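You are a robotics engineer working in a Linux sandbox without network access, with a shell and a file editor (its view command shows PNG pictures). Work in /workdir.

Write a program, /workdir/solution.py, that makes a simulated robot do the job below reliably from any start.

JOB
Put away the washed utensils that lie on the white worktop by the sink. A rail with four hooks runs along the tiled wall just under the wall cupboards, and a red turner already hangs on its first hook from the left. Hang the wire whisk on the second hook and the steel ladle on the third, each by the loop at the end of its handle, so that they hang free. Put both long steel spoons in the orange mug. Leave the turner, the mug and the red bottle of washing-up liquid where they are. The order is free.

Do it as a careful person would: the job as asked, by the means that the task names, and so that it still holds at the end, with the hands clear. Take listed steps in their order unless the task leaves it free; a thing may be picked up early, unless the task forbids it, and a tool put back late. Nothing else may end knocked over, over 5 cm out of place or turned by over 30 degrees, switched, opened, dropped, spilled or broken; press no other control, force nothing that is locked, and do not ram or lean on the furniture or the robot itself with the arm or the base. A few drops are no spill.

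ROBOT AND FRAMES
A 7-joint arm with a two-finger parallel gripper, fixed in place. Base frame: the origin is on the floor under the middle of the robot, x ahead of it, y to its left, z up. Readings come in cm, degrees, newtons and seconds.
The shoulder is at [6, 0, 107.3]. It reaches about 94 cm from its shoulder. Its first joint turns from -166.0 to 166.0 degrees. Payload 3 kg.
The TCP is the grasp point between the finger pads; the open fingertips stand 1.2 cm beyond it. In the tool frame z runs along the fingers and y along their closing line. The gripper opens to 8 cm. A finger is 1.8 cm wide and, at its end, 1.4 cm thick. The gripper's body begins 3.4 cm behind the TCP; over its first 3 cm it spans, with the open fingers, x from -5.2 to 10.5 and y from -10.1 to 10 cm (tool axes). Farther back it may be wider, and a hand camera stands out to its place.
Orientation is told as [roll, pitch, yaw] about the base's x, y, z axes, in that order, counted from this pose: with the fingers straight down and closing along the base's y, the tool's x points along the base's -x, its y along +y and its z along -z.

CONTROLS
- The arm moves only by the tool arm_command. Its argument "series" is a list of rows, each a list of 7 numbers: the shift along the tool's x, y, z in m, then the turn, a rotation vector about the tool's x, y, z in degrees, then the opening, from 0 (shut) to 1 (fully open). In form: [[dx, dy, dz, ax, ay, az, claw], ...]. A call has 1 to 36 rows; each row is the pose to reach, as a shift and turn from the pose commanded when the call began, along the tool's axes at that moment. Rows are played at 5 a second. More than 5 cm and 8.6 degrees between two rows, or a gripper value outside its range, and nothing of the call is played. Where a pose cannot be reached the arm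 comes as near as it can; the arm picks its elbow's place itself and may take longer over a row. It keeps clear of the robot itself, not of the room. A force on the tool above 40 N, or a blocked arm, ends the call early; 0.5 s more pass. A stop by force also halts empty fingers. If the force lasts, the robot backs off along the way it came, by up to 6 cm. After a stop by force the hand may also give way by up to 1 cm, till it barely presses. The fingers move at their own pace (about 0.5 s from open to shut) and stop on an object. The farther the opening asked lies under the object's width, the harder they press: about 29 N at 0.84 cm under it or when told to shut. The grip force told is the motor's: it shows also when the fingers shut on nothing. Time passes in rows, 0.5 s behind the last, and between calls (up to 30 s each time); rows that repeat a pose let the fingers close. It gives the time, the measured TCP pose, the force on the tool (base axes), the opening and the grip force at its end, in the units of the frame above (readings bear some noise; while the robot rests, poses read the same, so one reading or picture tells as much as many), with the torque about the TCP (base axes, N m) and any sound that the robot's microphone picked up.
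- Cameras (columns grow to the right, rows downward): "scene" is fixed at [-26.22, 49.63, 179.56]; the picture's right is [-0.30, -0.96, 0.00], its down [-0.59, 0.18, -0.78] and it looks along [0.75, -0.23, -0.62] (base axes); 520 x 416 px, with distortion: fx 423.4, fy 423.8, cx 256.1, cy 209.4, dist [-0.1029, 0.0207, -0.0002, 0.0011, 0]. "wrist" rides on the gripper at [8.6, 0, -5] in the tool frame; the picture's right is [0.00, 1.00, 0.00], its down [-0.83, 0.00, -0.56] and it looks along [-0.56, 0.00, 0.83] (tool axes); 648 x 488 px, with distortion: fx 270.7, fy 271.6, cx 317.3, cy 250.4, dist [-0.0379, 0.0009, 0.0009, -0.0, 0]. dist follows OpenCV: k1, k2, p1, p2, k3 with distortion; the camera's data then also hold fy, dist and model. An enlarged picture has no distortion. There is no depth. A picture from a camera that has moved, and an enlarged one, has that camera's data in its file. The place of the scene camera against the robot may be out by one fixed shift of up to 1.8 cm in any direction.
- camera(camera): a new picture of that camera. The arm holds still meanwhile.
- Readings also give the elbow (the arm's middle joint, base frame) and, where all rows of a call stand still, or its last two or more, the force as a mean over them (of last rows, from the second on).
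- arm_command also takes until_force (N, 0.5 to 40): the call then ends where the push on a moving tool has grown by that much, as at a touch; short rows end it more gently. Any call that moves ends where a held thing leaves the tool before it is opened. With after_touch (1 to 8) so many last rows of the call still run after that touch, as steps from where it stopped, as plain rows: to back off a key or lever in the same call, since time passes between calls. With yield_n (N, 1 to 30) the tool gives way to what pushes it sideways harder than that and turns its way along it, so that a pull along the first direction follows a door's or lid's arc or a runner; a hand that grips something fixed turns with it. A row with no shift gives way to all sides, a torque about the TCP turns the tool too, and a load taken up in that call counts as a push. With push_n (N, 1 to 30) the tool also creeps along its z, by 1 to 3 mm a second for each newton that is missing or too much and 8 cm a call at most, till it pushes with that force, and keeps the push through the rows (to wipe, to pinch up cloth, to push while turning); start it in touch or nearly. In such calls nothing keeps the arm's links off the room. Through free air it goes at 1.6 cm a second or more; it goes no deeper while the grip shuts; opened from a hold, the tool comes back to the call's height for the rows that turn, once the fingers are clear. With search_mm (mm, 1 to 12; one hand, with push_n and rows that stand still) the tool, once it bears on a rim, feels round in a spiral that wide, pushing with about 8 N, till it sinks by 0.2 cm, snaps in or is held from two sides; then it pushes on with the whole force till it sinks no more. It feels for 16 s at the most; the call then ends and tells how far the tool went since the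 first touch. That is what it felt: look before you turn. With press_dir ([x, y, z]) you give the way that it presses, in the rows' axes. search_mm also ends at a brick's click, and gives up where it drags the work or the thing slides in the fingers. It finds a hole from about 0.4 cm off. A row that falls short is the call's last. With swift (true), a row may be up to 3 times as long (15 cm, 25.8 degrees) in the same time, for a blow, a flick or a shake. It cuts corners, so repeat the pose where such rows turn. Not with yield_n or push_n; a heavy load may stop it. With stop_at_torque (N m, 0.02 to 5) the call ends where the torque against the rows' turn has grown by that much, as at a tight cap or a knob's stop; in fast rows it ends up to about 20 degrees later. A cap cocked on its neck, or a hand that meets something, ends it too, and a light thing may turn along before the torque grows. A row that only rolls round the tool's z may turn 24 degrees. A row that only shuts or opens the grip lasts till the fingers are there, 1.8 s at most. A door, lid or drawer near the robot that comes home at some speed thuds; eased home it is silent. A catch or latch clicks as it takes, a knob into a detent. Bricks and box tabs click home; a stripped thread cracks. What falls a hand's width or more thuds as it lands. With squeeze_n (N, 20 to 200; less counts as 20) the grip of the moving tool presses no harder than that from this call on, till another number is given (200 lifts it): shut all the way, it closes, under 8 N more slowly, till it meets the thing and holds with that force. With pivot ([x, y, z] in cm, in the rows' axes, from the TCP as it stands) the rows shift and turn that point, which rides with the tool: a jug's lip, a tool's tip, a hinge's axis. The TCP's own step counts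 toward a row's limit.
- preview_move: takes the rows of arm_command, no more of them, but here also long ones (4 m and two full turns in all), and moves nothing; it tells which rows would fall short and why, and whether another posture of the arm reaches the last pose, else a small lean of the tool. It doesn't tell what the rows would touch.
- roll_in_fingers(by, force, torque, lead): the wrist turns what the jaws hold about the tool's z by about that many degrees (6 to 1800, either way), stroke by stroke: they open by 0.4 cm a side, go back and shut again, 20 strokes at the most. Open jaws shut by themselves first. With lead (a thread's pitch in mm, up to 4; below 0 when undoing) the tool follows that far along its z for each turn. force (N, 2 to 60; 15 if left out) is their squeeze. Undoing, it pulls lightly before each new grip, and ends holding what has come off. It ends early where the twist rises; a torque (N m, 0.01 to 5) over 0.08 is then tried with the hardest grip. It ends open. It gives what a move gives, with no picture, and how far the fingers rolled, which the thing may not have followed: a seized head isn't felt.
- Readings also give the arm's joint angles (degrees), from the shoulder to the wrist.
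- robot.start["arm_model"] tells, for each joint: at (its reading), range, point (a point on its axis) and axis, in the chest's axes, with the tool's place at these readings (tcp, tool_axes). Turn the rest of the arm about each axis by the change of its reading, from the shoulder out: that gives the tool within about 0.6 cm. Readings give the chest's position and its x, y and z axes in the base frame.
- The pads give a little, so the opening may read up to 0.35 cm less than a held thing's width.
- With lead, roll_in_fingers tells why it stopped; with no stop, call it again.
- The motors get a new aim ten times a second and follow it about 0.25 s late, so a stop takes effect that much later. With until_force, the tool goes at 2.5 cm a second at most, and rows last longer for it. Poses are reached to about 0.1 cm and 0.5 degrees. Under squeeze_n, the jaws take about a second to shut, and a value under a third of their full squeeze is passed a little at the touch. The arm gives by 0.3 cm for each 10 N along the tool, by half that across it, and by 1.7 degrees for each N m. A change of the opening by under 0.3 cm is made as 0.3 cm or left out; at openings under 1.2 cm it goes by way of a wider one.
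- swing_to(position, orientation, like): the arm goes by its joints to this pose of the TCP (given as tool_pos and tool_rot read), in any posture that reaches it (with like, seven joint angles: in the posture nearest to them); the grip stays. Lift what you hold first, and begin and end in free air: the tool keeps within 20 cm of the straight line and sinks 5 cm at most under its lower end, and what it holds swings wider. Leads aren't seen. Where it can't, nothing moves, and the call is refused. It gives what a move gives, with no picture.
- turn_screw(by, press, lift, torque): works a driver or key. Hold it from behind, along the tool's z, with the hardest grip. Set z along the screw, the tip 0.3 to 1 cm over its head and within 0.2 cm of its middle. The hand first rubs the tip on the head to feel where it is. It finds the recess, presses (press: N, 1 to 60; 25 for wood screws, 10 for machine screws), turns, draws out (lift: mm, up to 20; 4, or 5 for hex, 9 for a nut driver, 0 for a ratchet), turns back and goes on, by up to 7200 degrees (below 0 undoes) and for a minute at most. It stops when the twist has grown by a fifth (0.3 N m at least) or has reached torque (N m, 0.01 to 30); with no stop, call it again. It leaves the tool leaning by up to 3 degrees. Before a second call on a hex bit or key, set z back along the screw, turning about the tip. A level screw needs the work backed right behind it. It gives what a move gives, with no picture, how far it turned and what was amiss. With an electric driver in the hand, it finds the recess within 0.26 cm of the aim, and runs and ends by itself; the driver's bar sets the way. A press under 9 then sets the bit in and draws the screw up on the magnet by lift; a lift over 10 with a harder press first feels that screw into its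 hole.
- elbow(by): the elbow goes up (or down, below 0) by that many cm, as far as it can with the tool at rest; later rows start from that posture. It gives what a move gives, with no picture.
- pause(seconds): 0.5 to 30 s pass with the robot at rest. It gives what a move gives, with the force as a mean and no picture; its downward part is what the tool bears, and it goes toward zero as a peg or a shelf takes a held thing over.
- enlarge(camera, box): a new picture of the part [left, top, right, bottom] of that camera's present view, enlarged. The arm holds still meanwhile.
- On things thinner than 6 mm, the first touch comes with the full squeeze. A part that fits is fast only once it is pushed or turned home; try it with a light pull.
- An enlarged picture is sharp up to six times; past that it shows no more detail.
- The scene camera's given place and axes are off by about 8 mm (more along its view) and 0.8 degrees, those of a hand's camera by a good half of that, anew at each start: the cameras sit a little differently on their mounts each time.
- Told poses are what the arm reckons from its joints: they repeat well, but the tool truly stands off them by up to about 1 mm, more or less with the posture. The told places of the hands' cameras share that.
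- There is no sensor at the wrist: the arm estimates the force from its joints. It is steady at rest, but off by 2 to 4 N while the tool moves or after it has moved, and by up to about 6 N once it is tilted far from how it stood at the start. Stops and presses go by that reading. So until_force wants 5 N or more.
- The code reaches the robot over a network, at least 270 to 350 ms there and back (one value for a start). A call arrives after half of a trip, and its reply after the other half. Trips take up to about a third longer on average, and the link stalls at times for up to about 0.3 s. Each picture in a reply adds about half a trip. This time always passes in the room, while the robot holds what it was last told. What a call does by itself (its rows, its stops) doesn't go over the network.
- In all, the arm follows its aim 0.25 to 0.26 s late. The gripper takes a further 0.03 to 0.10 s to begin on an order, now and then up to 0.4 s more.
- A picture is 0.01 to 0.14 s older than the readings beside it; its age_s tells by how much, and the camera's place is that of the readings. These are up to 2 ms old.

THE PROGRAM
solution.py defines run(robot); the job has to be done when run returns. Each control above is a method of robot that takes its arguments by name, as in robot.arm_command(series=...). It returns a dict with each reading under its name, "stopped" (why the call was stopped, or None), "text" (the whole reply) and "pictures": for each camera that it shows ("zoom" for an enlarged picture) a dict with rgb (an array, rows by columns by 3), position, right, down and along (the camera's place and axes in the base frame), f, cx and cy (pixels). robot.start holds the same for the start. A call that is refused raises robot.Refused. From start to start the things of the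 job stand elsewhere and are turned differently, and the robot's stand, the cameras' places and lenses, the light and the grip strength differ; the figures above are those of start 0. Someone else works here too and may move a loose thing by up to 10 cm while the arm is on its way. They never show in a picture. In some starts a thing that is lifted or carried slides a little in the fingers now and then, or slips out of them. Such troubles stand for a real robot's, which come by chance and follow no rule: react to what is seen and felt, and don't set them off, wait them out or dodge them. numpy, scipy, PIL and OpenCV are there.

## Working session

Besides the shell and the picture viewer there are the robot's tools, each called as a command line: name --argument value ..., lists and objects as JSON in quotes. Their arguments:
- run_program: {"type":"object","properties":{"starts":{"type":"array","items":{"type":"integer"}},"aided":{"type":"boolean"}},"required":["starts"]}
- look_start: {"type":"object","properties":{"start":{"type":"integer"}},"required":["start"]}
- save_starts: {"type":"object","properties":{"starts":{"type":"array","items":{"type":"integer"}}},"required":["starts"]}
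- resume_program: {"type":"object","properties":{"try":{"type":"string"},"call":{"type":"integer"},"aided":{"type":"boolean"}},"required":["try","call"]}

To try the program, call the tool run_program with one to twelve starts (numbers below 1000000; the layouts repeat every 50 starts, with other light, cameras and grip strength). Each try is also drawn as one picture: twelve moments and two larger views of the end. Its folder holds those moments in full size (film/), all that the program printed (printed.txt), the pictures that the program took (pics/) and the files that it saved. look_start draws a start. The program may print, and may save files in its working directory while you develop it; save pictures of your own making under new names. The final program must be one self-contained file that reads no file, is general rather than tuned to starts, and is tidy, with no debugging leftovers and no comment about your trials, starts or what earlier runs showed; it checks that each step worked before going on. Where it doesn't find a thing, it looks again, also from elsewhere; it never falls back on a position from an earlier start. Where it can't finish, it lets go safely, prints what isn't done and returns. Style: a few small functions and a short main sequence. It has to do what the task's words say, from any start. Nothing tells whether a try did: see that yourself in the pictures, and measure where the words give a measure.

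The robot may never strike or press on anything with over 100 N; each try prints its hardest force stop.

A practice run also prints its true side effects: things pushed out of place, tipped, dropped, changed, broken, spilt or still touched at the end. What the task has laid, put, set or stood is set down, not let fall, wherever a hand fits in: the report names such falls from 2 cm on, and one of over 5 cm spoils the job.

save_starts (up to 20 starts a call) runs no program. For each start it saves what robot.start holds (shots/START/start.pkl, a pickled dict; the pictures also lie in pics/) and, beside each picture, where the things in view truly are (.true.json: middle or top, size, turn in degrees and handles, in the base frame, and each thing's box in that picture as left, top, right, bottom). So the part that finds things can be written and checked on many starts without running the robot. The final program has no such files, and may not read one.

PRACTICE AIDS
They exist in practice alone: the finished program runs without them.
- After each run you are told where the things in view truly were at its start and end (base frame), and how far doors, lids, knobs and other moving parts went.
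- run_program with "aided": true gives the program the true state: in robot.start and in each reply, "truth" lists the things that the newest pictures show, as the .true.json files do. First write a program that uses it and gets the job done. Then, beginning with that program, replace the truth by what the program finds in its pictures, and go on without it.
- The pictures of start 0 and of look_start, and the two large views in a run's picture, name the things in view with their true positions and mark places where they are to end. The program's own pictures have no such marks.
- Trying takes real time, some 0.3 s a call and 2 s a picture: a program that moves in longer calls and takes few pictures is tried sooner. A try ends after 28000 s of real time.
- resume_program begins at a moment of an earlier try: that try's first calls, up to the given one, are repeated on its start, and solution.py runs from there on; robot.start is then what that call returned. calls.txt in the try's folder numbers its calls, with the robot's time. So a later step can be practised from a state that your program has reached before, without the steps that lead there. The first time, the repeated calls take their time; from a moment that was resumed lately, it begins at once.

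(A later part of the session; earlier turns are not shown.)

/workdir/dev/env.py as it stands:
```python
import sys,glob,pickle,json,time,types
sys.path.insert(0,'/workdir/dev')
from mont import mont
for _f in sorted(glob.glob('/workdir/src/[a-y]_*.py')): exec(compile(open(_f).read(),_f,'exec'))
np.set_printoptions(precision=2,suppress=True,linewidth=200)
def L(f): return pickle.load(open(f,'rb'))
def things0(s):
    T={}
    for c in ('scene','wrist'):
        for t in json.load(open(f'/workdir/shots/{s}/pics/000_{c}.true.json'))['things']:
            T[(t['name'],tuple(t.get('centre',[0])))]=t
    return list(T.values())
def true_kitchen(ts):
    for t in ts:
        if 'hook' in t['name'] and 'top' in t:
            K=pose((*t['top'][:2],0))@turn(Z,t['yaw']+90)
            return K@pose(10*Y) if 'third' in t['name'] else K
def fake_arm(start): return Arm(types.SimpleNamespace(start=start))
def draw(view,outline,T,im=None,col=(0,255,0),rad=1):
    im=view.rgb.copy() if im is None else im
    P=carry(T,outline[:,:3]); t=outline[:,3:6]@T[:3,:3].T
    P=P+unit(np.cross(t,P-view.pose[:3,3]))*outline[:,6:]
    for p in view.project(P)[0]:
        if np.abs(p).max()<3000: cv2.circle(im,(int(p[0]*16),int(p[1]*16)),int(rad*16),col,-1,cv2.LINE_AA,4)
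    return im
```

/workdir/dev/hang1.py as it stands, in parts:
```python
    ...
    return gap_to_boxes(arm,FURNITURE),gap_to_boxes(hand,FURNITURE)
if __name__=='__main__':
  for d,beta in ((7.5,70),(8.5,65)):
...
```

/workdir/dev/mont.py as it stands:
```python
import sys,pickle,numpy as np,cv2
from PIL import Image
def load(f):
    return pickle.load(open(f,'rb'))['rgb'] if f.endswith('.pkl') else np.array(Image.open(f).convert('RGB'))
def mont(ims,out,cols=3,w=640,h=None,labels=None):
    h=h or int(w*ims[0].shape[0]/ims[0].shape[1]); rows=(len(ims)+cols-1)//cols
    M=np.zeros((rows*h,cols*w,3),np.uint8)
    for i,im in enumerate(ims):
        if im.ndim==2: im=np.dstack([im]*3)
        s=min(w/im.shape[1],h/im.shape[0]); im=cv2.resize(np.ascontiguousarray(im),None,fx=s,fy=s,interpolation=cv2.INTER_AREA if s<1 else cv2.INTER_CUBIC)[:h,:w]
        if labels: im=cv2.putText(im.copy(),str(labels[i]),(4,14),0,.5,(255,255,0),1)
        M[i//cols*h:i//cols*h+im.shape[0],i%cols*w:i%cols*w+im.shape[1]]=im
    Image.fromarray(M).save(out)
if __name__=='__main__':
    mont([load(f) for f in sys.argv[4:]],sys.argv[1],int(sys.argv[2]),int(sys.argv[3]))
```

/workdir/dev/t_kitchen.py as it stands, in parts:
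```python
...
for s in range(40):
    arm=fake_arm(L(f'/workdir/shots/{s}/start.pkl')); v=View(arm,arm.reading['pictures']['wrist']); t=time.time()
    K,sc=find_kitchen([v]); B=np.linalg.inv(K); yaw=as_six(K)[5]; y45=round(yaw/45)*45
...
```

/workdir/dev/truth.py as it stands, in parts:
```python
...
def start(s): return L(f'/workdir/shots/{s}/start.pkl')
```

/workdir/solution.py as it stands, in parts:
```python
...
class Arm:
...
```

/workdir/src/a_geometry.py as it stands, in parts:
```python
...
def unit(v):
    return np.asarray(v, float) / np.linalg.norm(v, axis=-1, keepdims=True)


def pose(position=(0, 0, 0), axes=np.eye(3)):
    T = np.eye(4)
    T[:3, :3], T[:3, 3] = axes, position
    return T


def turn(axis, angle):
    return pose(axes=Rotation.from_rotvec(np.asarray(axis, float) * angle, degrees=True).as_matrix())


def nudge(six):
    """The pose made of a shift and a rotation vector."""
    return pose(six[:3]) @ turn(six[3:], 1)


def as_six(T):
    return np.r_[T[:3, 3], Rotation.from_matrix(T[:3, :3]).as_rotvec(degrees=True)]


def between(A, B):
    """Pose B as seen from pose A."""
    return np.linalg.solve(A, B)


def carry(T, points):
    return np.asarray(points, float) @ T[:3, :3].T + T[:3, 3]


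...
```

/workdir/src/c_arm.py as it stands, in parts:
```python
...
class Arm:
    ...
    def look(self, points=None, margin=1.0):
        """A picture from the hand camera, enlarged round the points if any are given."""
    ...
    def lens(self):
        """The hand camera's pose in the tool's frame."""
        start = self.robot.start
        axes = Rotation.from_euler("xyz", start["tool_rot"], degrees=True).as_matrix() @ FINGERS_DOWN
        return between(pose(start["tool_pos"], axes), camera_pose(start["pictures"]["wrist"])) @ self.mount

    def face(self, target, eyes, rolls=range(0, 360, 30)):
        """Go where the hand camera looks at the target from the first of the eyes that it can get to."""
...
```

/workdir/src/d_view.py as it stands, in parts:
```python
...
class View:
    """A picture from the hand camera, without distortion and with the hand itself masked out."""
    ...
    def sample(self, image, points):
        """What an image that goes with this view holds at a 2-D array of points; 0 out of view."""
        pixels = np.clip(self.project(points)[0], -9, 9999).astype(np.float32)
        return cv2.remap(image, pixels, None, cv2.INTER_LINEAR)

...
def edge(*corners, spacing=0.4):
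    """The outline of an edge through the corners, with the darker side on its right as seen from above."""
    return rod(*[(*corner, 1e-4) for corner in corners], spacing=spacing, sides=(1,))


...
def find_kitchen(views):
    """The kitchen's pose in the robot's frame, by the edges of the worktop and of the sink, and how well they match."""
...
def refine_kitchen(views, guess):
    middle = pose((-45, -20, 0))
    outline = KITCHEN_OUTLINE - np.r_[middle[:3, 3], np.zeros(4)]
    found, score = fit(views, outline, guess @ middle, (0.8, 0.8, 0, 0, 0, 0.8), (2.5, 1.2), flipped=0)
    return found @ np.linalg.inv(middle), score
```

View /workdir/v/a.png

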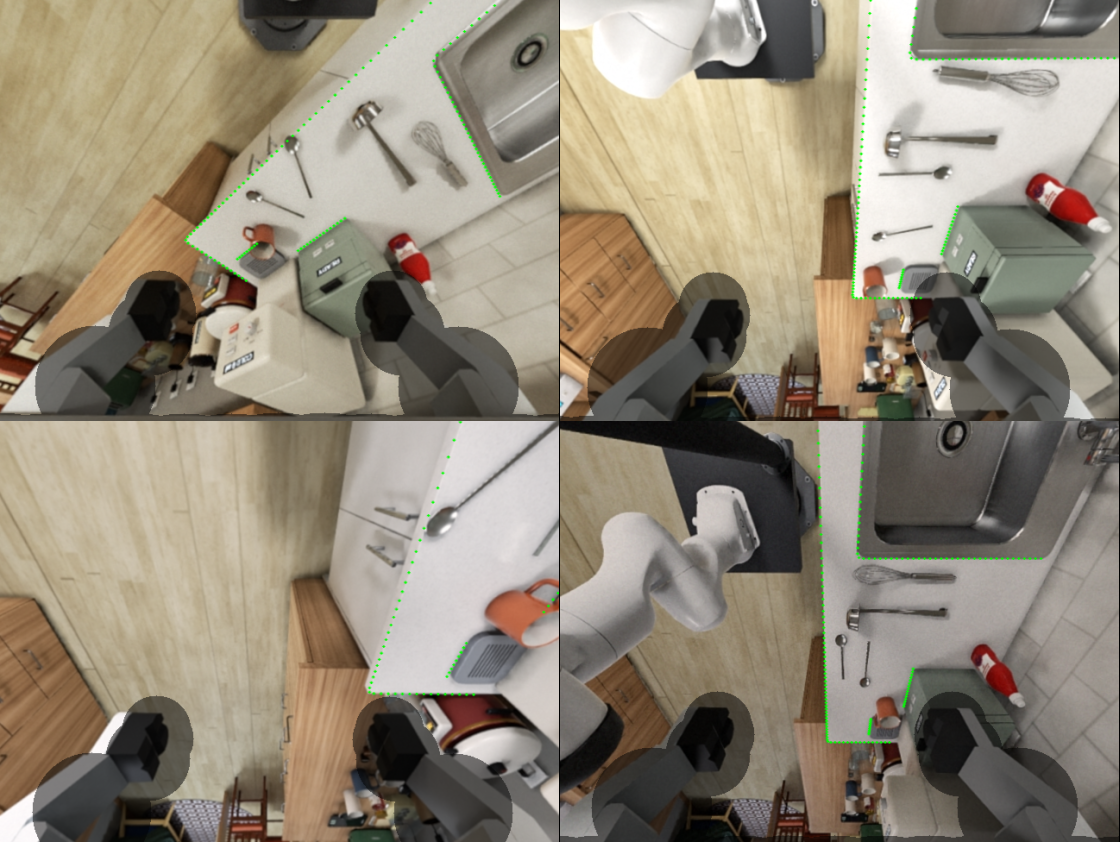

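```bash
cd /workdir; df -h . | tail -1; cat > dev/dbg.py <<'EOF'

import pickle, time
np.set_printoptions(precision=2,suppress=True,linewidth=200)
_N=[0]; TAG=['']
_vinit=View.__init__
def _view_init(self,arm,picture):
    _vinit(self,arm,picture)
    p=dict(picture); p['rgb']=cv2.imencode('.png',np.ascontiguousarray(picture['rgb']))[1]
    r={k:v for k,v in arm.reading.items() if k not in('pictures',)}
    if _N[0]==0:
        s=dict(arm.robot.start); s['pictures']={'wrist':dict(s['pictures']['wrist'])}; pickle.dump(s,open('start.pkl','wb'))
    import sys
    f=sys._getframe(1); names=[]
    while f is not None and len(names)<3:
        if f.f_code.co_name not in('look','<listcomp>','<genexpr>','_w'): names.append(f.f_code.co_name)
        f=f.f_back
    self.index=_N[0]
    pickle.dump(dict(pic=p,reading=r,base=arm.base,mount=arm.mount,tag=TAG[0] or names[0]),open('view%03d.pkl'%_N[0],'wb')); _N[0]+=1
View.__init__=_view_init
EOF
cat >> dev/env.py <<'EOF'
def load_run(d):
    arm=fake_arm(L(d+'/start.pkl')); vs=[]
    for f in sorted(glob.glob(d+'/view*.pkl')):
        r=L(f); p=r['pic']; p['rgb']=cv2.imdecode(p['rgb'],1); arm.reading=r['reading']; arm.base=r['base']; arm.mount=r['mount']
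        v=View(arm,p); v.tag=r['tag']; v.reading=r['reading']; v.base0=r['base']; v.mount0=r['mount']; vs.append(v)
    return arm,vs
def rectv(view,T,xr,yr,ppc=60,gain=1,grid=1):
    xs=np.arange(xr[0],xr[1],1/ppc); ys=np.arange(yr[1],yr[0],-1/ppc)
    P=carry(T,np.stack([*np.meshgrid(xs,ys),np.zeros((len(ys),len(xs)))],-1))
    im=np.clip(view.sample(view.rgb,P)*float(gain),0,255).astype(np.uint8); ov=im.copy()
    if grid:
      for x in np.arange(np.ceil(xr[0]/grid)*grid,xr[1],grid):
        A=int(round((x-xr[0])*ppc)); cv2.line(ov,(A,0),(A,im.shape[0]),(0,255,255),1)
        for o in (im,ov): cv2.putText(o,'%g'%x,(A+2,12),0,.4,(255,0,0),1)
      for y in np.arange(np.ceil(yr[0]/grid)*grid,yr[1],grid):
        B=int(round((yr[1]-y)*ppc)); cv2.line(ov,(0,B),(im.shape[1],B),(0,255,255),1)
        for o in (im,ov): cv2.putText(o,'%g'%y,(2,B-2),0,.4,(255,0,0),1)
    return cv2.addWeighted(im,.7,ov,.3,0)
EOF
cat > dev/ex4.py <<'EOF'
def run(robot):
    arm=Arm(robot); t0=time.time()
    K,sc=find_kitchen([View(arm,robot.start['pictures']['wrist'])]); arm.base=np.linalg.inv(K)
    TAG[0]='survey'
    for eye,target,rolls in (((-52,-10,134),(-34,-22,91),(120,150,90)),((-52,-40,134),(-35,-42,91),(180,210,150)),((-55,-64,126),(-36,-50,91),(240,270,210))):
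        arm.face(target,[eye,np.add(eye,(-5,0,-4)),np.add(eye,(0,8,-4))],rolls); arm.look(); print(arm.joints,arm.reading['time_s'],time.time()-t0)
    TAG[0]='hook'
    for eye in ((-27,2,130),(-20,-20,131)):
        arm.face((0,-5,144),[np.add(eye,(-k,0,-k/2)) for k in (0,3,6,9)]); print(arm.joints,arm.reading['time_s'],time.time()-t0)
        arm.look([(0,12,143),(0,-22,148)],2)
        for y in (0,-10): arm.look([(-1.4,y,142),(1.4,y,148)],2)
    for t in robot.start['truth']:
        if t['name'] not in ('whisk','ladle','long spoon'): continue
        T=arm.base@pose(t['centre'])@turn(Z,t['yaw']); TAG[0]=t['name']
        if t['name']=='long spoon': T=T@turn(Z,90)
        c=T[:3,3]; L=t['size'][0]/2 if t['name']!='long spoon' else 10.5
        ends=carry(T,[(-L,0,0),(L,0,0)]); ends[:,2]=92
        arm.face(c,[c+(-k,0,28) for k in (0,4,8,12)]); arm.look(ends,2)
        if t['name']=='long spoon': continue
        e=ends[0]
        for side in (-1,1):
            arm.face(e,[e+T[:3,1]*side*k+T[:3,0]*3+(0,0,h) for k,h in ((13,15),(10,17),(7,19),(4,20))]); arm.look([e,e+3*T[:3,0]],1.5); arm.look(ends,2)
    print(arm.reading['time_s'],time.time()-t0)
EOF
cat src/[a-d]_*.py dev/dbg.py dev/ex4.py > solution.py
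```

```text
/dev/vda        252G  1.6G   80G   2% /
```

run_program --starts '[2,7,10,18]' --aided true

```text
start 2: the program ran to its end; ended at 62 s after 39 calls; force stops 0; side effects: none; picture: runs/007_start2/film.png
truly, at the start (base frame, cm): long spoon middle [55.5, -47.6, 91.2], turned -12.0 degrees; mug middle [43.5, -67.6, 95.6], turned 171.0 degrees; whisk middle [55.0, -7.0, 93.7], turned -172.0 degrees; second utensil rail hook top [86.5, 5.0, 142.5], turned -90.0 degrees; ladle middle [50.0, -19.0, 95.4], turned 180.0 degrees; third utensil rail hook top [86.5, -5.0, 142.5], turned -90.0 degrees; long spoon middle [38.3, -46.1, 91.2], turned -95.0 degrees
truly, at the end (base frame, cm): long spoon middle [55.5, -47.6, 91.2], turned -12.0 degrees; mug middle [43.5, -67.6, 95.6], turned 171.0 degrees; whisk middle [55.0, -7.0, 93.7], turned -172.0 degrees; second utensil rail hook top [86.5, 5.0, 142.5], turned -90.0 degrees; ladle middle [50.0, -19.0, 95.4], turned 180.0 degrees; third utensil rail hook top [86.5, -5.0, 142.5], turned -90.0 degrees; long spoon middle [38.3, -46.1, 91.2], turned -95.0 degrees; food waste dryer start key middle [61.8, -48.5, 98.0], slid to -0.0 (shut 0.0, open 0.2); food waste dryer stop key middle [61.8, -53.5, 98.0], slid to -0.0 (shut 0.0, open 0.2); purifier temperature dial middle [49.4, -69.5, 122.5], turned to -0.0 degrees (shut 0.0, open 120.0); waste dryer lid middle [72.8, -51.0, 113.8], turned to -0.0 degrees (shut 0.0, open 95.0); food waste dryer middle [73.0, -51.0, 101.0], turned -90.0 degrees
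truly, parts that move: purifier temperature dial turns from 0 (shut) to 120 (open) degrees: -0 at the start, -0 to -0 on the way, -0 at the end; waste dryer lid turns from 0 (shut) to 95 (open) degrees: -0 at the start, -0 to -0 on the way, -0 at the end; food waste dryer start key slides from 0 (shut) to 2 (open) mm: -0 at the start, -0 to -0 on the way, -0 at the end; food waste dryer stop key slides from 0 (shut) to 2 (open) mm: -0 at the start, -0 to -0 on the way, -0 at the end; tap spout turns from 0 (shut) to 60 (open) degrees: 0 at the start, 0 to 0 on the way, 0 at the end; tap lever turns from 0 (shut) to 40 (open) degrees: -0 at the start, -0 to -0 on the way, -0 at the end; dish soap dispenser pump slides from 0 (shut) to 13 (open) mm: -0 at the start, -0 to -0 on the way, -0 at the end
[ -2.3 -28.8  -0.9 115.9 -13.7  96.4   1.7] 3.9 6.451526165008545
[ -3.8 -16.5 -28.4 105.1 -19.7  85.5 -51.9] 6.7 9.67637324333191
[-65.3  31.2  -4.3  56.   19.  108.6 -70.2] 10.2 13.327146291732788
[-71.9 -47.   60.3 118.1 139.2  20.5 -72.7] 20.9 22.84597420692444
[-104.1  -39.2   65.2  113.2  130.7   72.  -121.1] 25.1 28.217901706695557
61.5 70.809898853302

start 7: the program ran to its end; ended at 61 s after 40 calls; force stops 0; side effects: none; picture: runs/007_start7/film.png
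truly, at the start (base frame, cm): long spoon middle [47.6, 14.7, 91.2], turned 107.0 degrees; mug middle [72.7, -6.7, 95.6], turned 109.0 degrees; whisk middle [43.8, 49.6, 93.7], turned 52.0 degrees; second utensil rail hook top [54.1, 75.3, 142.5], turned -45.0 degrees; ladle middle [45.3, 32.5, 95.4], turned -135.0 degrees; third utensil rail hook top [61.2, 68.2, 142.5], turned -45.0 degrees; long spoon middle [61.8, 24.1, 91.2], turned -138.0 degrees
truly, at the end (base frame, cm): long spoon middle [47.6, 14.7, 91.2], turned 107.0 degrees; mug middle [72.7, -6.7, 95.6], turned 109.0 degrees; whisk middle [43.8, 49.6, 93.7], turned 52.0 degrees; second utensil rail hook top [54.1, 75.3, 142.5], turned -45.0 degrees; ladle middle [45.3, 32.5, 95.4], turned -135.0 degrees; third utensil rail hook top [61.2, 68.2, 142.5], turned -45.0 degrees; long spoon middle [61.8, 24.1, 91.2], turned -138.0 degrees; food waste dryer start key middle [74.5, 20.0, 98.0], slid to -0.0 (shut 0.0, open 0.2); food waste dryer stop key middle [78.0, 16.5, 98.0], slid to -0.0 (shut 0.0, open 0.2); waste dryer lid middle [84.0, 26.0, 113.8], turned to -0.0 degrees (shut 0.0, open 95.0); food waste dryer middle [84.1, 26.2, 101.0], turned -45.0 degrees; washing-up liquid middle [78.5, 46.0, 102.2], turned -45.0 degrees; purifier temperature dial middle [80.5, -3.6, 122.5], turned to -0.0 degrees (shut 0.0, open 120.0)
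truly, parts that move: purifier temperature dial turns from 0 (shut) to 120 (open) degrees: -0 at the start, -0 to -0 on the way, -0 at the end; waste dryer lid turns from 0 (shut) to 95 (open) degrees: -0 at the start, -0 to -0 on the way, -0 at the end; food waste dryer start key slides from 0 (shut) to 2 (open) mm: -0 at the start, -0 to -0 on the way, -0 at the end; food waste dryer stop key slides from 0 (shut) to 2 (open) mm: -0 at the start, -0 to -0 on the way, -0 at the end; purifier half cup key slides from 0 (shut) to 2 (open) mm: -0 at the start, -0 to -0 on the way, -0 at the end; purifier full cup key slides from 0 (shut) to 2 (open) mm: -0 at the start, -0 to -0 on the way, -0 at the end; hot water unlock key slides from 0 (shut) to 2 (open) mm: -0 at the start, -0 to -0 on the way, -0 at the end; tap spout turns from 0 (shut) to 60 (open) degrees: 0 at the start, 0 to 0 on the way, 0 at the end
[ 49.5 -15.4   7.8 103.   -9.7  99.1  17.1] 3.3 6.892621278762817
[ 44.9  -9.1 -23.8  96.1  -4.6  96.6 -17.1] 9.4 13.085577964782715
[  9.4  15.9 -18.5  75.5  16.  102.5 -62.1] 12.2 16.52788782119751
[  82.1    4.7   -9.5   96.3 -101.    56.6   78.7] 21.0 24.57848572731018
[ 110.3   47.5  -77.4  105.4 -158.6   79.    85.5] 27.8 32.12283802032471
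60.5 70.9745032787323

start 10: the program ran to its end; ended at 82 s after 47 calls; force stops 0; side effects: none; picture: runs/007_start10/film.png
truly, at the start (base frame, cm): long spoon middle [20.5, 27.0, 91.2], turned 30.0 degrees; mug middle [36.1, 14.2, 95.6], turned -147.0 degrees; whisk middle [9.2, 54.4, 93.7], turned -135.0 degrees; ladle middle [17.0, 46.7, 95.4], turned -135.0 degrees; long spoon middle [39.0, 31.1, 91.2], turned -123.0 degrees
truly, at the end (base frame, cm): long spoon middle [20.5, 27.0, 91.2], turned 30.0 degrees; mug middle [36.1, 14.2, 95.6], turned -147.0 degrees; whisk middle [9.2, 54.4, 93.7], turned -135.0 degrees; ladle middle [10.1, 44.7, 95.4], turned -135.0 degrees; long spoon middle [39.0, 31.1, 91.2], turned -123.0 degrees; food waste dryer start key middle [46.2, 34.2, 98.0], slid to -0.0 (shut 0.0, open 0.2); food waste dryer stop key middle [49.7, 30.7, 98.0], slid to -0.0 (shut 0.0, open 0.2); waste dryer lid middle [55.7, 40.1, 113.8], turned to -0.0 degrees (shut 0.0, open 95.0); food waste dryer middle [55.9, 40.3, 101.0], turned -45.0 degrees; purifier temperature dial middle [52.3, 10.5, 122.5], turned to -0.0 degrees (shut 0.0, open 120.0); washing-up liquid middle [50.2, 60.1, 102.2], turned -45.0 degrees; hot water unlock key middle [58.4, 5.4, 119.0], slid to -0.0 (shut 0.0, open 0.2); purifier full cup key middle [58.4, 5.4, 122.0], slid to -0.0 (shut 0.0, open 0.2); purifier half cup key middle [58.4, 5.4, 125.0], slid to -0.0 (shut 0.0, open 0.2)
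truly, parts that move: purifier temperature dial turns from 0 (shut) to 120 (open) degrees: -0 at the start, -0 to -0 on the way, -0 at the end; purifier half cup key slides from 0 (shut) to 2 (open) mm: -0 at the start, -0 to -0 on the way, -0 at the end; purifier full cup key slides from 0 (shut) to 2 (open) mm: -0 at the start, -0 to -0 on the way, -0 at the end; hot water unlock key slides from 0 (shut) to 2 (open) mm: -0 at the start, -0 to -0 on the way, -0 at the end; food waste dryer start key slides from 0 (shut) to 2 (open) mm: -0 at the start, -0 to -0 on the way, -0 at the end; food waste dryer stop key slides from 0 (shut) to 2 (open) mm: -0 at the start, -0 to -0 on the way, -0 at the end; waste dryer lid turns from 0 (shut) to 95 (open) degrees: -0 at the start, -0 to -0 on the way, -0 at the end; tap spout turns from 0 (shut) to 60 (open) degrees: 0 at the start, 0 to 0 on the way, 0 at the end
[ 45.6  19.4  70.3  73.9 -28.1 123.4  41.5] 24.0 32.10034489631653
[ 46.  -34.1   6.9 119.2   4.6  98.7  13.6] 28.9 37.16671800613403
[ 40.7 -33.7 -28.6 128.6  12.2  94.2 -10.3] 31.7 40.35174298286438
[ 97.6  17.4   1.9  78.4 -93.3  69.6  96.4] 40.9 49.23250699043274
[  85.4   -0.9   -8.2  102.2 -142.5   29.9   90.9] 45.7 55.199692249298096
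81.1 96.96572923660278

start 18: the program crashed; ended at 10 s after 5 calls; force stops 0; side effects: none; picture: runs/007_start18/film.png
truly, at the start (base frame, cm): long spoon middle [60.6, 50.4, 91.2], turned -168.0 degrees; mug middle [82.3, 41.4, 95.6], turned -28.0 degrees; whisk middle [15.1, 64.3, 93.7], turned 83.0 degrees; ladle middle [29.0, 55.0, 95.4], turned -90.0 degrees; long spoon middle [39.1, 50.7, 91.2], turned 2.0 degrees
truly, at the end (base frame, cm): long spoon middle [60.6, 50.4, 91.2], turned -168.0 degrees; mug middle [82.3, 41.4, 95.6], turned -28.0 degrees; whisk middle [15.1, 64.3, 93.7], turned 83.0 degrees; ladle middle [29.0, 55.0, 95.4], turned -90.0 degrees; long spoon middle [39.1, 50.7, 91.2], turned 2.0 degrees; purifier temperature dial middle [79.5, 54.4, 122.5], turned to -0.0 degrees (shut 0.0, open 120.0); waste dryer lid middle [61.0, 77.8, 113.8], turned to -0.0 degrees (shut 0.0, open 95.0); food waste dryer start key middle [58.5, 66.8, 98.0], slid to -0.0 (shut 0.0, open 0.2); food waste dryer stop key middle [63.5, 66.8, 98.0], slid to -0.0 (shut 0.0, open 0.2)
truly, parts that move: purifier temperature dial turns from 0 (shut) to 120 (open) degrees: -0 at the start, -0 to -0 on the way, -0 at the end; waste dryer lid turns from 0 (shut) to 95 (open) degrees: -0 at the start, -0 to -0 on the way, -0 at the end; food waste dryer start key slides from 0 (shut) to 2 (open) mm: -0 at the start, -0 to -0 on the way, -0 at the end; food waste dryer stop key slides from 0 (shut) to 2 (open) mm: -0 at the start, -0 to -0 on the way, -0 at the end
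[ 45.  -12.8  32.5  99.5  -6.5  92.3  -8. ] 5.3 8.977378129959106
[ 35.7   6.3  22.1  82.3 -14.4  87.6 -53.6] 8.8 12.509649991989136
Traceback (most recent call last):
  File "solution.py", line 507, in run
    arm.face(target,[eye,np.add(eye,(-5,0,-4)),np.add(eye,(0,8,-4))],rolls); arm.look(); print(arm.joints,arm.reading['time_s'],time.time()-t0)
    ~~~~~~~~^^^^^^^^^^^^^^^^^^^^^^^^^^^^^^^^^^^^^^^^^^^^^^^^^^^^^^^^^^^^^^^
  File "solution.py", line 345, in face
    raise Failed("no free place to look from")
<run_path>.Failed: no free place to look from
```

```bash
cd /workdir; cat > src/e_calib.py <<'EOF'

def calibrate(arm, views):
    """Find how the hand camera truly sits: the rays to a spot seen in two pictures have to meet."""
    sift, spots = cv2.SIFT_create(contrastThreshold=0.01), []
    for view in views:
        keys, looks = sift.detectAndCompute(cv2.cvtColor(view.rgb, cv2.COLOR_RGB2GRAY), view.mask)
        pixels = np.array([key.pt for key in keys]) - 0.25
        spots.append((unit(np.c_[(pixels - view.centre) / view.focal, np.ones(len(keys))]), looks))
    pairs = []
    for (a, (rays_a, looks_a)), (b, (rays_b, looks_b)) in itertools.combinations(zip(views, spots), 2):
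        twins = [m for m, n in cv2.BFMatcher().knnMatch(looks_a, looks_b, k=2) if m.distance < 0.8 * n.distance]
        pairs.append((a, b, rays_a[[m.queryIdx for m in twins]], rays_b[[m.trainIdx for m in twins]]))

    def misses(six):
        out = []
        for a, b, rays_a, rays_b in pairs:
            step = between(a.told @ nudge(six), b.told @ nudge(six))
            planes_a, planes_b = np.cross(step[:3, 3], rays_a), np.cross(step[:3, 3], rays_b @ step[:3, :3].T)
            out.append(270 * (rays_a * planes_b).sum(1) / np.sqrt((planes_a ** 2 + planes_b ** 2).sum(1)))
        return np.concatenate(out + [six])

    six = np.zeros(6)
    for scale in (3, 1, 0.4):
        six = least_squares(misses, six, loss="cauchy", f_scale=scale).x
    arm.mount = nudge(six)
    return int((np.abs(misses(six)) < 0.6).sum())


SEAT = 142.3                                           # height of the middle of the wire that things hang on
HOOK_WIRE = np.array([(-1.4, 0, 1.9), (-1.4, 0, 0.6), (-1.2, 0, 0.2), (-0.75, 0, 0), (0.75, 0, 0), (1.2, 0, 0.2), (1.4, 0, 0.6), (1.4, 0, 5)])
HOOK_OUTLINE = rod(*np.c_[HOOK_WIRE, np.full(8, 0.19)], spacing=0.1)

EOF
cat > dev/t_cal.py <<'EOF'
from env import *
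ims=[]
for s in (2,7,10):
    arm,vs=load_run(f'/workdir/runs/007_start{s}')
    Kt=true_kitchen(vs[4].reading['truth']+vs[7].reading['truth']+things0(s)); arm.base=np.linalg.inv(Kt)
    wide=[v for v in vs if v.tag=='survey']
    for name,sel in (('3',wide),('3+start',[vs[0]]+wide),('+hook',[vs[0]]+wide+[vs[4],vs[7]]),('all',[v for v in vs if v.focal[0]<600])):
        t=time.time(); n=calibrate(arm,sel); print(s,name,len(sel),n,as_six(arm.mount),'%.1fs'%(time.time()-t),end=' ')
        for y,ii in ((0,(5,8)),(-10,(6,9))):
            T,sc=fit([vs[i] for i in ii],HOOK_OUTLINE,pose((0,y,SEAT)),(.3,.3,.3,0,0,0),(8,4,2.5,1.5),flipped=1); print(T[:3,3]-(0,y,SEAT),'%.2f'%sc,end=' ')
            if name=='all' and y==0: ims+=[draw(vs[i],HOOK_OUTLINE,T,np.clip(vs[i].rgb*2.,0,255).astype(np.uint8))[60:420,170:470] for i in ii]
        print(as_six(refine_kitchen(wide,np.eye(4))[0])[[0,1,5]])
mont(ims,'/workdir/v/a.png',6,300)
EOF
python3 dev/t_cal.py
```

```text
2 3 3 75 [ 0.09 -0.16  0.03 -0.6  -0.07  0.52] 0.4s [-0.1  -0.41  0.34] 0.65 [-0.07 -0.11  0.21] 0.65 [ 1.07 -0.69 -0.1 ]
2 3+start 4 143 [ 0.81 -1.59 -0.2  -1.75 -0.61  1.47] 0.6s [ 0.71  0.37 -0.13] 0.61 [ 0.78  0.39 -0.58] 0.54 [ 1.1  -0.81 -1.02]
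2 +hook 6 145 [ 0.27 -1.24 -0.26 -1.59 -0.31  1.29] 1.1s [ 0.49 -0.09  0.07] 0.73 [ 0.6  -0.   -0.27] 0.58 [ 1.21 -0.98 -0.88]
2 all 11 146 [ 1.93 -4.49 -1.84 -4.67 -1.63  3.01] 3.9s [ 2.04  1.55 -0.09] 0.44 [ 2.25  0.84 -1.99] 0.41 [ 0.31 -0.55 -1.91]
7 3 3 98 [ 0.19  0.08 -0.03  0.26  0.25 -0.31] 0.2s [-0.28  0.11 -0.22] 0.65 [-0.31  0.07 -0.17] 0.56 [0.45 0.19 0.26]
7 3+start 4 200 [ 0.57 -0.17  0.19  0.33  0.08 -0.38] 0.4s [0.26 0.11 0.05] 0.66 [0.26 0.01 0.12] 0.58 [0.35 0.1  0.24]
7 +hook 6 125 [-1.8  -0.66 -6.57 -1.54  0.19  1.17] 0.8s [-0.55 -0.49  0.14] 0.25 [ 0.04  0.81 -0.17] 0.18 [-2.17 -0.07 -0.6 ]
7 all 12 269 [ 0.67 -0.45 -1.53 -0.06 -0.28 -0.22] 3.0s [0.07 0.2  0.16] 0.71 [ 0.19 -0.41  0.19] 0.69 [-0.36  0.95 -0.11]
10 3 3 69 [ 0.46 -0.09  0.02  0.38  0.28 -0.02] 0.2s [-0.03  0.11  0.03] 0.76 [0.14 0.3  0.12] 0.72 [ 0.28 -0.04  0.22]
10 3+start 4 188 [ 0.11  0.1  -0.    0.51  0.42  0.33] 0.4s [-0.22 -0.09  0.23] 0.77 [-0.09  0.09  0.25] 0.71 [ 0.48 -0.22 -0.03]
10 +hook 6 86 [ -4.28  -2.94 -11.25  -3.71   0.3    7.02] 0.9s [-0.15  0.44 -1.48] 0.14 [ 1.18 -0.17 -1.53] -0.04 [-1.45 -1.24 -3.8 ]
10 all 12 359 [ 0.21  0.05 -0.32  0.47  0.34  0.31] 4.6s [-0.15 -0.01  0.15] 0.74 [0.02 0.07 0.18] 0.75 [ 0.3  -0.08 -0.01]
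```

View /workdir/v/a.png

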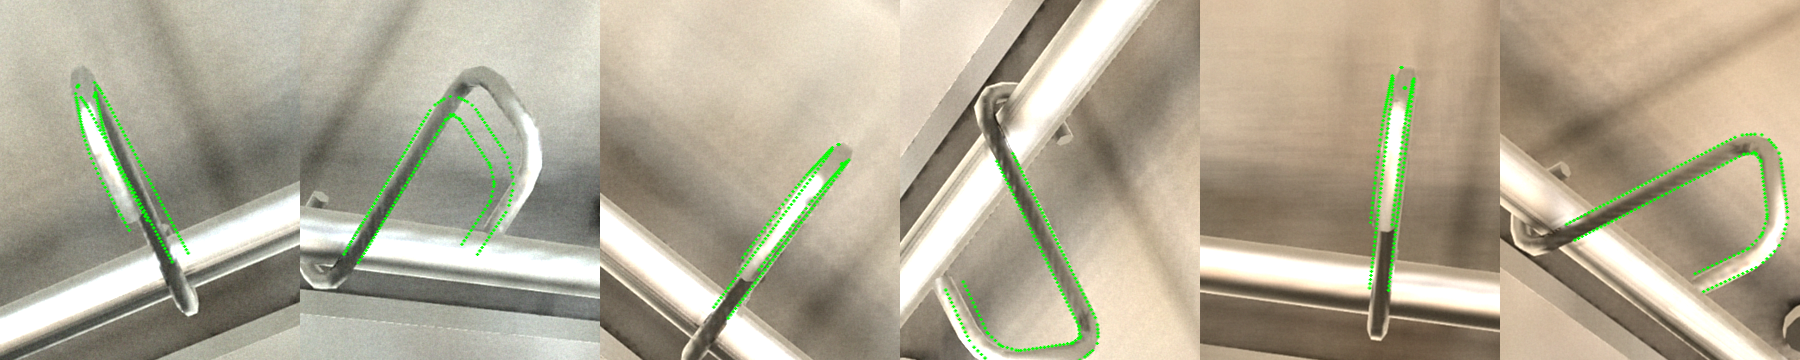

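```bash
cd /workdir; cat > dev/t_pad.py <<'EOF'
from env import *
ims=[];acc=[]
F=pose((0.88,0,0),np.c_[Y,Z,X])
for s in range(40):
    arm=fake_arm(L(f'/workdir/shots/{s}/start.pkl')); v=View(arm,arm.reading['pictures']['wrist'])
    if s<6 or s==24: print(s,as_six(arm.lens),v.focal,v.centre)
    im=rectv(v,arm.tool@F,(2.5,7.5),(-3,3),80,1.3,0); acc.append(im)
    if s in(0,3,12,26): ims.append(rectv(v,arm.tool@F,(2.5,7.5),(-3,3),80,1.5,.5))
ims.append(cv2.addWeighted(np.median(acc,0).astype(np.uint8),.7,ims[0]*0,0,0))
ims[-1]=np.median(acc,0).astype(np.uint8)
mont(ims,'/workdir/v/a.png',5,400)
EOF
python3 dev/t_pad.py
```

```text
0 [  8.52  -0.08  -5.26 -26.72 -26.88  87.1 ] [270.7 271.6] [317.3 250.4]
1 [  8.67   0.12  -5.25 -26.82 -26.83  87.14] [270.7 271.6] [317.3 250.4]
2 [  8.53   0.01  -5.17 -26.8  -26.81  87.08] [270.7 271.6] [317.3 250.4]
3 [  8.53  -0.04  -5.19 -26.78 -26.76  87.05] [270.7 271.6] [317.3 250.4]
4 [  8.68  -0.12  -5.16 -26.78 -26.81  86.97] [270.7 271.6] [317.3 250.4]
5 [  8.62   0.11  -5.24 -26.8  -26.89  87.04] [270.7 271.6] [317.3 250.4]
24 [  8.72   0.04  -5.19 -26.71 -26.83  87.05] [270.7 271.6] [317.3 250.4]
```

View /workdir/v/a.png

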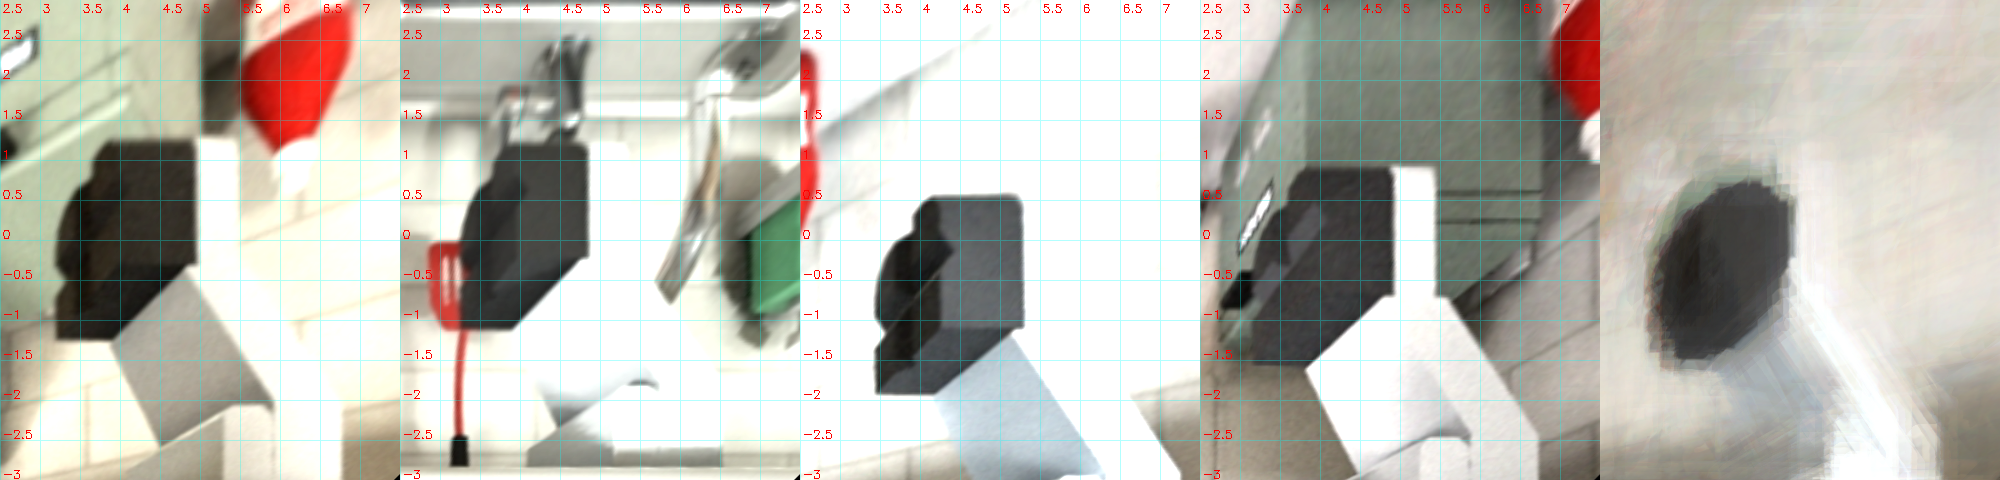

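```bash
cd /workdir; cat > dev/t_pad2.py <<'EOF'
from env import *
def pad_outline(w,top=1.12,back=-0.5,th=0.85,hx=0.88,th2=0.8):
    out=[]
    for s in (1,-1):
        c=[(hx,w/2+0.1,top),(hx,w/2+th,top),(hx,w/2+th,back),(hx,w/2+th2,back),(-hx,w/2+th2,back),(-hx,w/2+.1,back)]
        c=np.array(c)*(1,s,1)
        out.append(edge(*(c[::-1] if s>0 else c),spacing=0.06))
    return np.vstack(out)
def fitpad(arm,v,O):
    v.mask[:]=1
    C=pose(axes=arm.lens[:3,:3]); O=np.c_[O[:,:3]@C[:3,:3],O[:,3:6]@C[:3,:3],O[:,6]]
    T,sc=fit([v],O,arm.base@v.tool@C,(.35,.35,.35,0,0,.6),(6,3,1.5,1),flipped=0,count=200)
    return T@np.linalg.inv(C),sc
if __name__=='__main__':
  res=[];ims=[]
  for s in range(40):
    arm=fake_arm(L(f'/workdir/shots/{s}/start.pkl')); v=View(arm,arm.reading['pictures']['wrist']); O=pad_outline(arm.width)
    T,sc=fitpad(arm,v,O); e=as_six(between(arm.tool,T)); res.append([*e,sc])
    if s in(0,3,12,26): ims.append(cv2.resize(draw(v,O,T,rad=.5)[310:440,130:510],None,fx=2,fy=2))
  res=np.array(res); print(res[:12]); print(res.mean(0),res.std(0),res[:,6].min())
  mont(ims,'/workdir/v/a.png',2,760)
EOF
python3 dev/t_pad2.py
```

```text
[[ 0.32  1.79 -0.33  1.15  0.   -1.7   0.06]
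 [-0.94 -0.92 -0.05 -0.74 -0.    1.09  0.27]
 [ 0.94  0.1  -0.71  0.14  0.   -0.21  0.3 ]
 [ 1.02  0.42 -0.77 -0.24  0.    0.35  0.32]
 [-1.02 -2.01 -1.14 -0.68  0.    1.    0.39]
 [-0.94 -1.52 -1.41  0.9   0.   -1.32  0.34]
 [-0.59 -1.34 -1.12 -0.62 -0.    0.91  0.25]
 [ 0.11  2.21 -0.39  0.26  0.   -0.39  0.19]
 [-0.32  0.86 -0.8   0.46  0.   -0.68  0.22]
 [ 0.66  0.19 -0.51  0.4   0.   -0.59  0.21]
 [ 0.6  -0.24 -0.68  0.18 -0.   -0.26  0.28]
 [ 1.53 -0.78  0.94 -1.63 -0.    2.4   0.22]]
[ 0.08  0.05 -0.81  0.09  0.   -0.13  0.24] [0.75 1.01 0.69 0.67 0.   0.99 0.1 ] 0.03588195517659187
```

View /workdir/v/a.png

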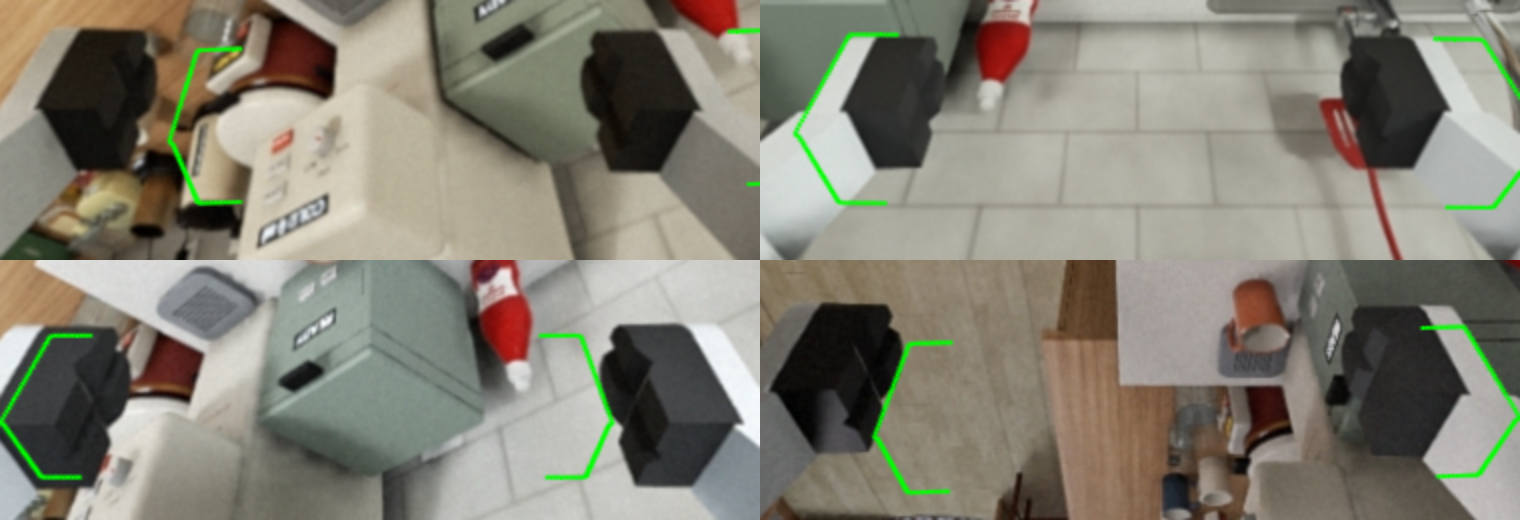

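```bash
cd /workdir; sed -i 's/c\[::-1\] if s>0 else c/c[::-1] if s<0 else c/' dev/t_pad2.py; python3 dev/t_pad2.py
```

```text
[[ 0.47 -0.22 -0.05 -0.03 -0.    0.05  1.22]
 [ 0.05  0.23 -0.55  0.07  0.   -0.1   1.19]
 [-0.38 -0.3   0.56  0.14  0.   -0.2   1.24]
 [-0.21  0.12  0.45  0.01 -0.   -0.01  1.29]
 [ 1.04  0.22 -0.55  0.2  -0.   -0.29  1.28]
 [ 0.67  0.5  -0.82 -0.35 -0.    0.51  1.2 ]
 [-0.01 -0.01 -0.6   0.06  0.   -0.09  1.26]
 [-0.15 -0.58 -0.79  0.04  0.   -0.06  1.25]
 [ 0.5  -0.42 -0.58  0.03  0.   -0.05  1.19]
 [-0.09  0.26  0.03 -0.18 -0.    0.26  1.21]
 [-0.15 -0.25  0.05  0.23 -0.   -0.34  1.25]
 [ 0.34  0.1  -0.8   0.02  0.   -0.02  1.31]]
[ 0.11 -0.06 -0.25  0.01 -0.   -0.01  1.23] [0.42 0.27 0.43 0.17 0.   0.25 0.07] 0.9331287145614624
```

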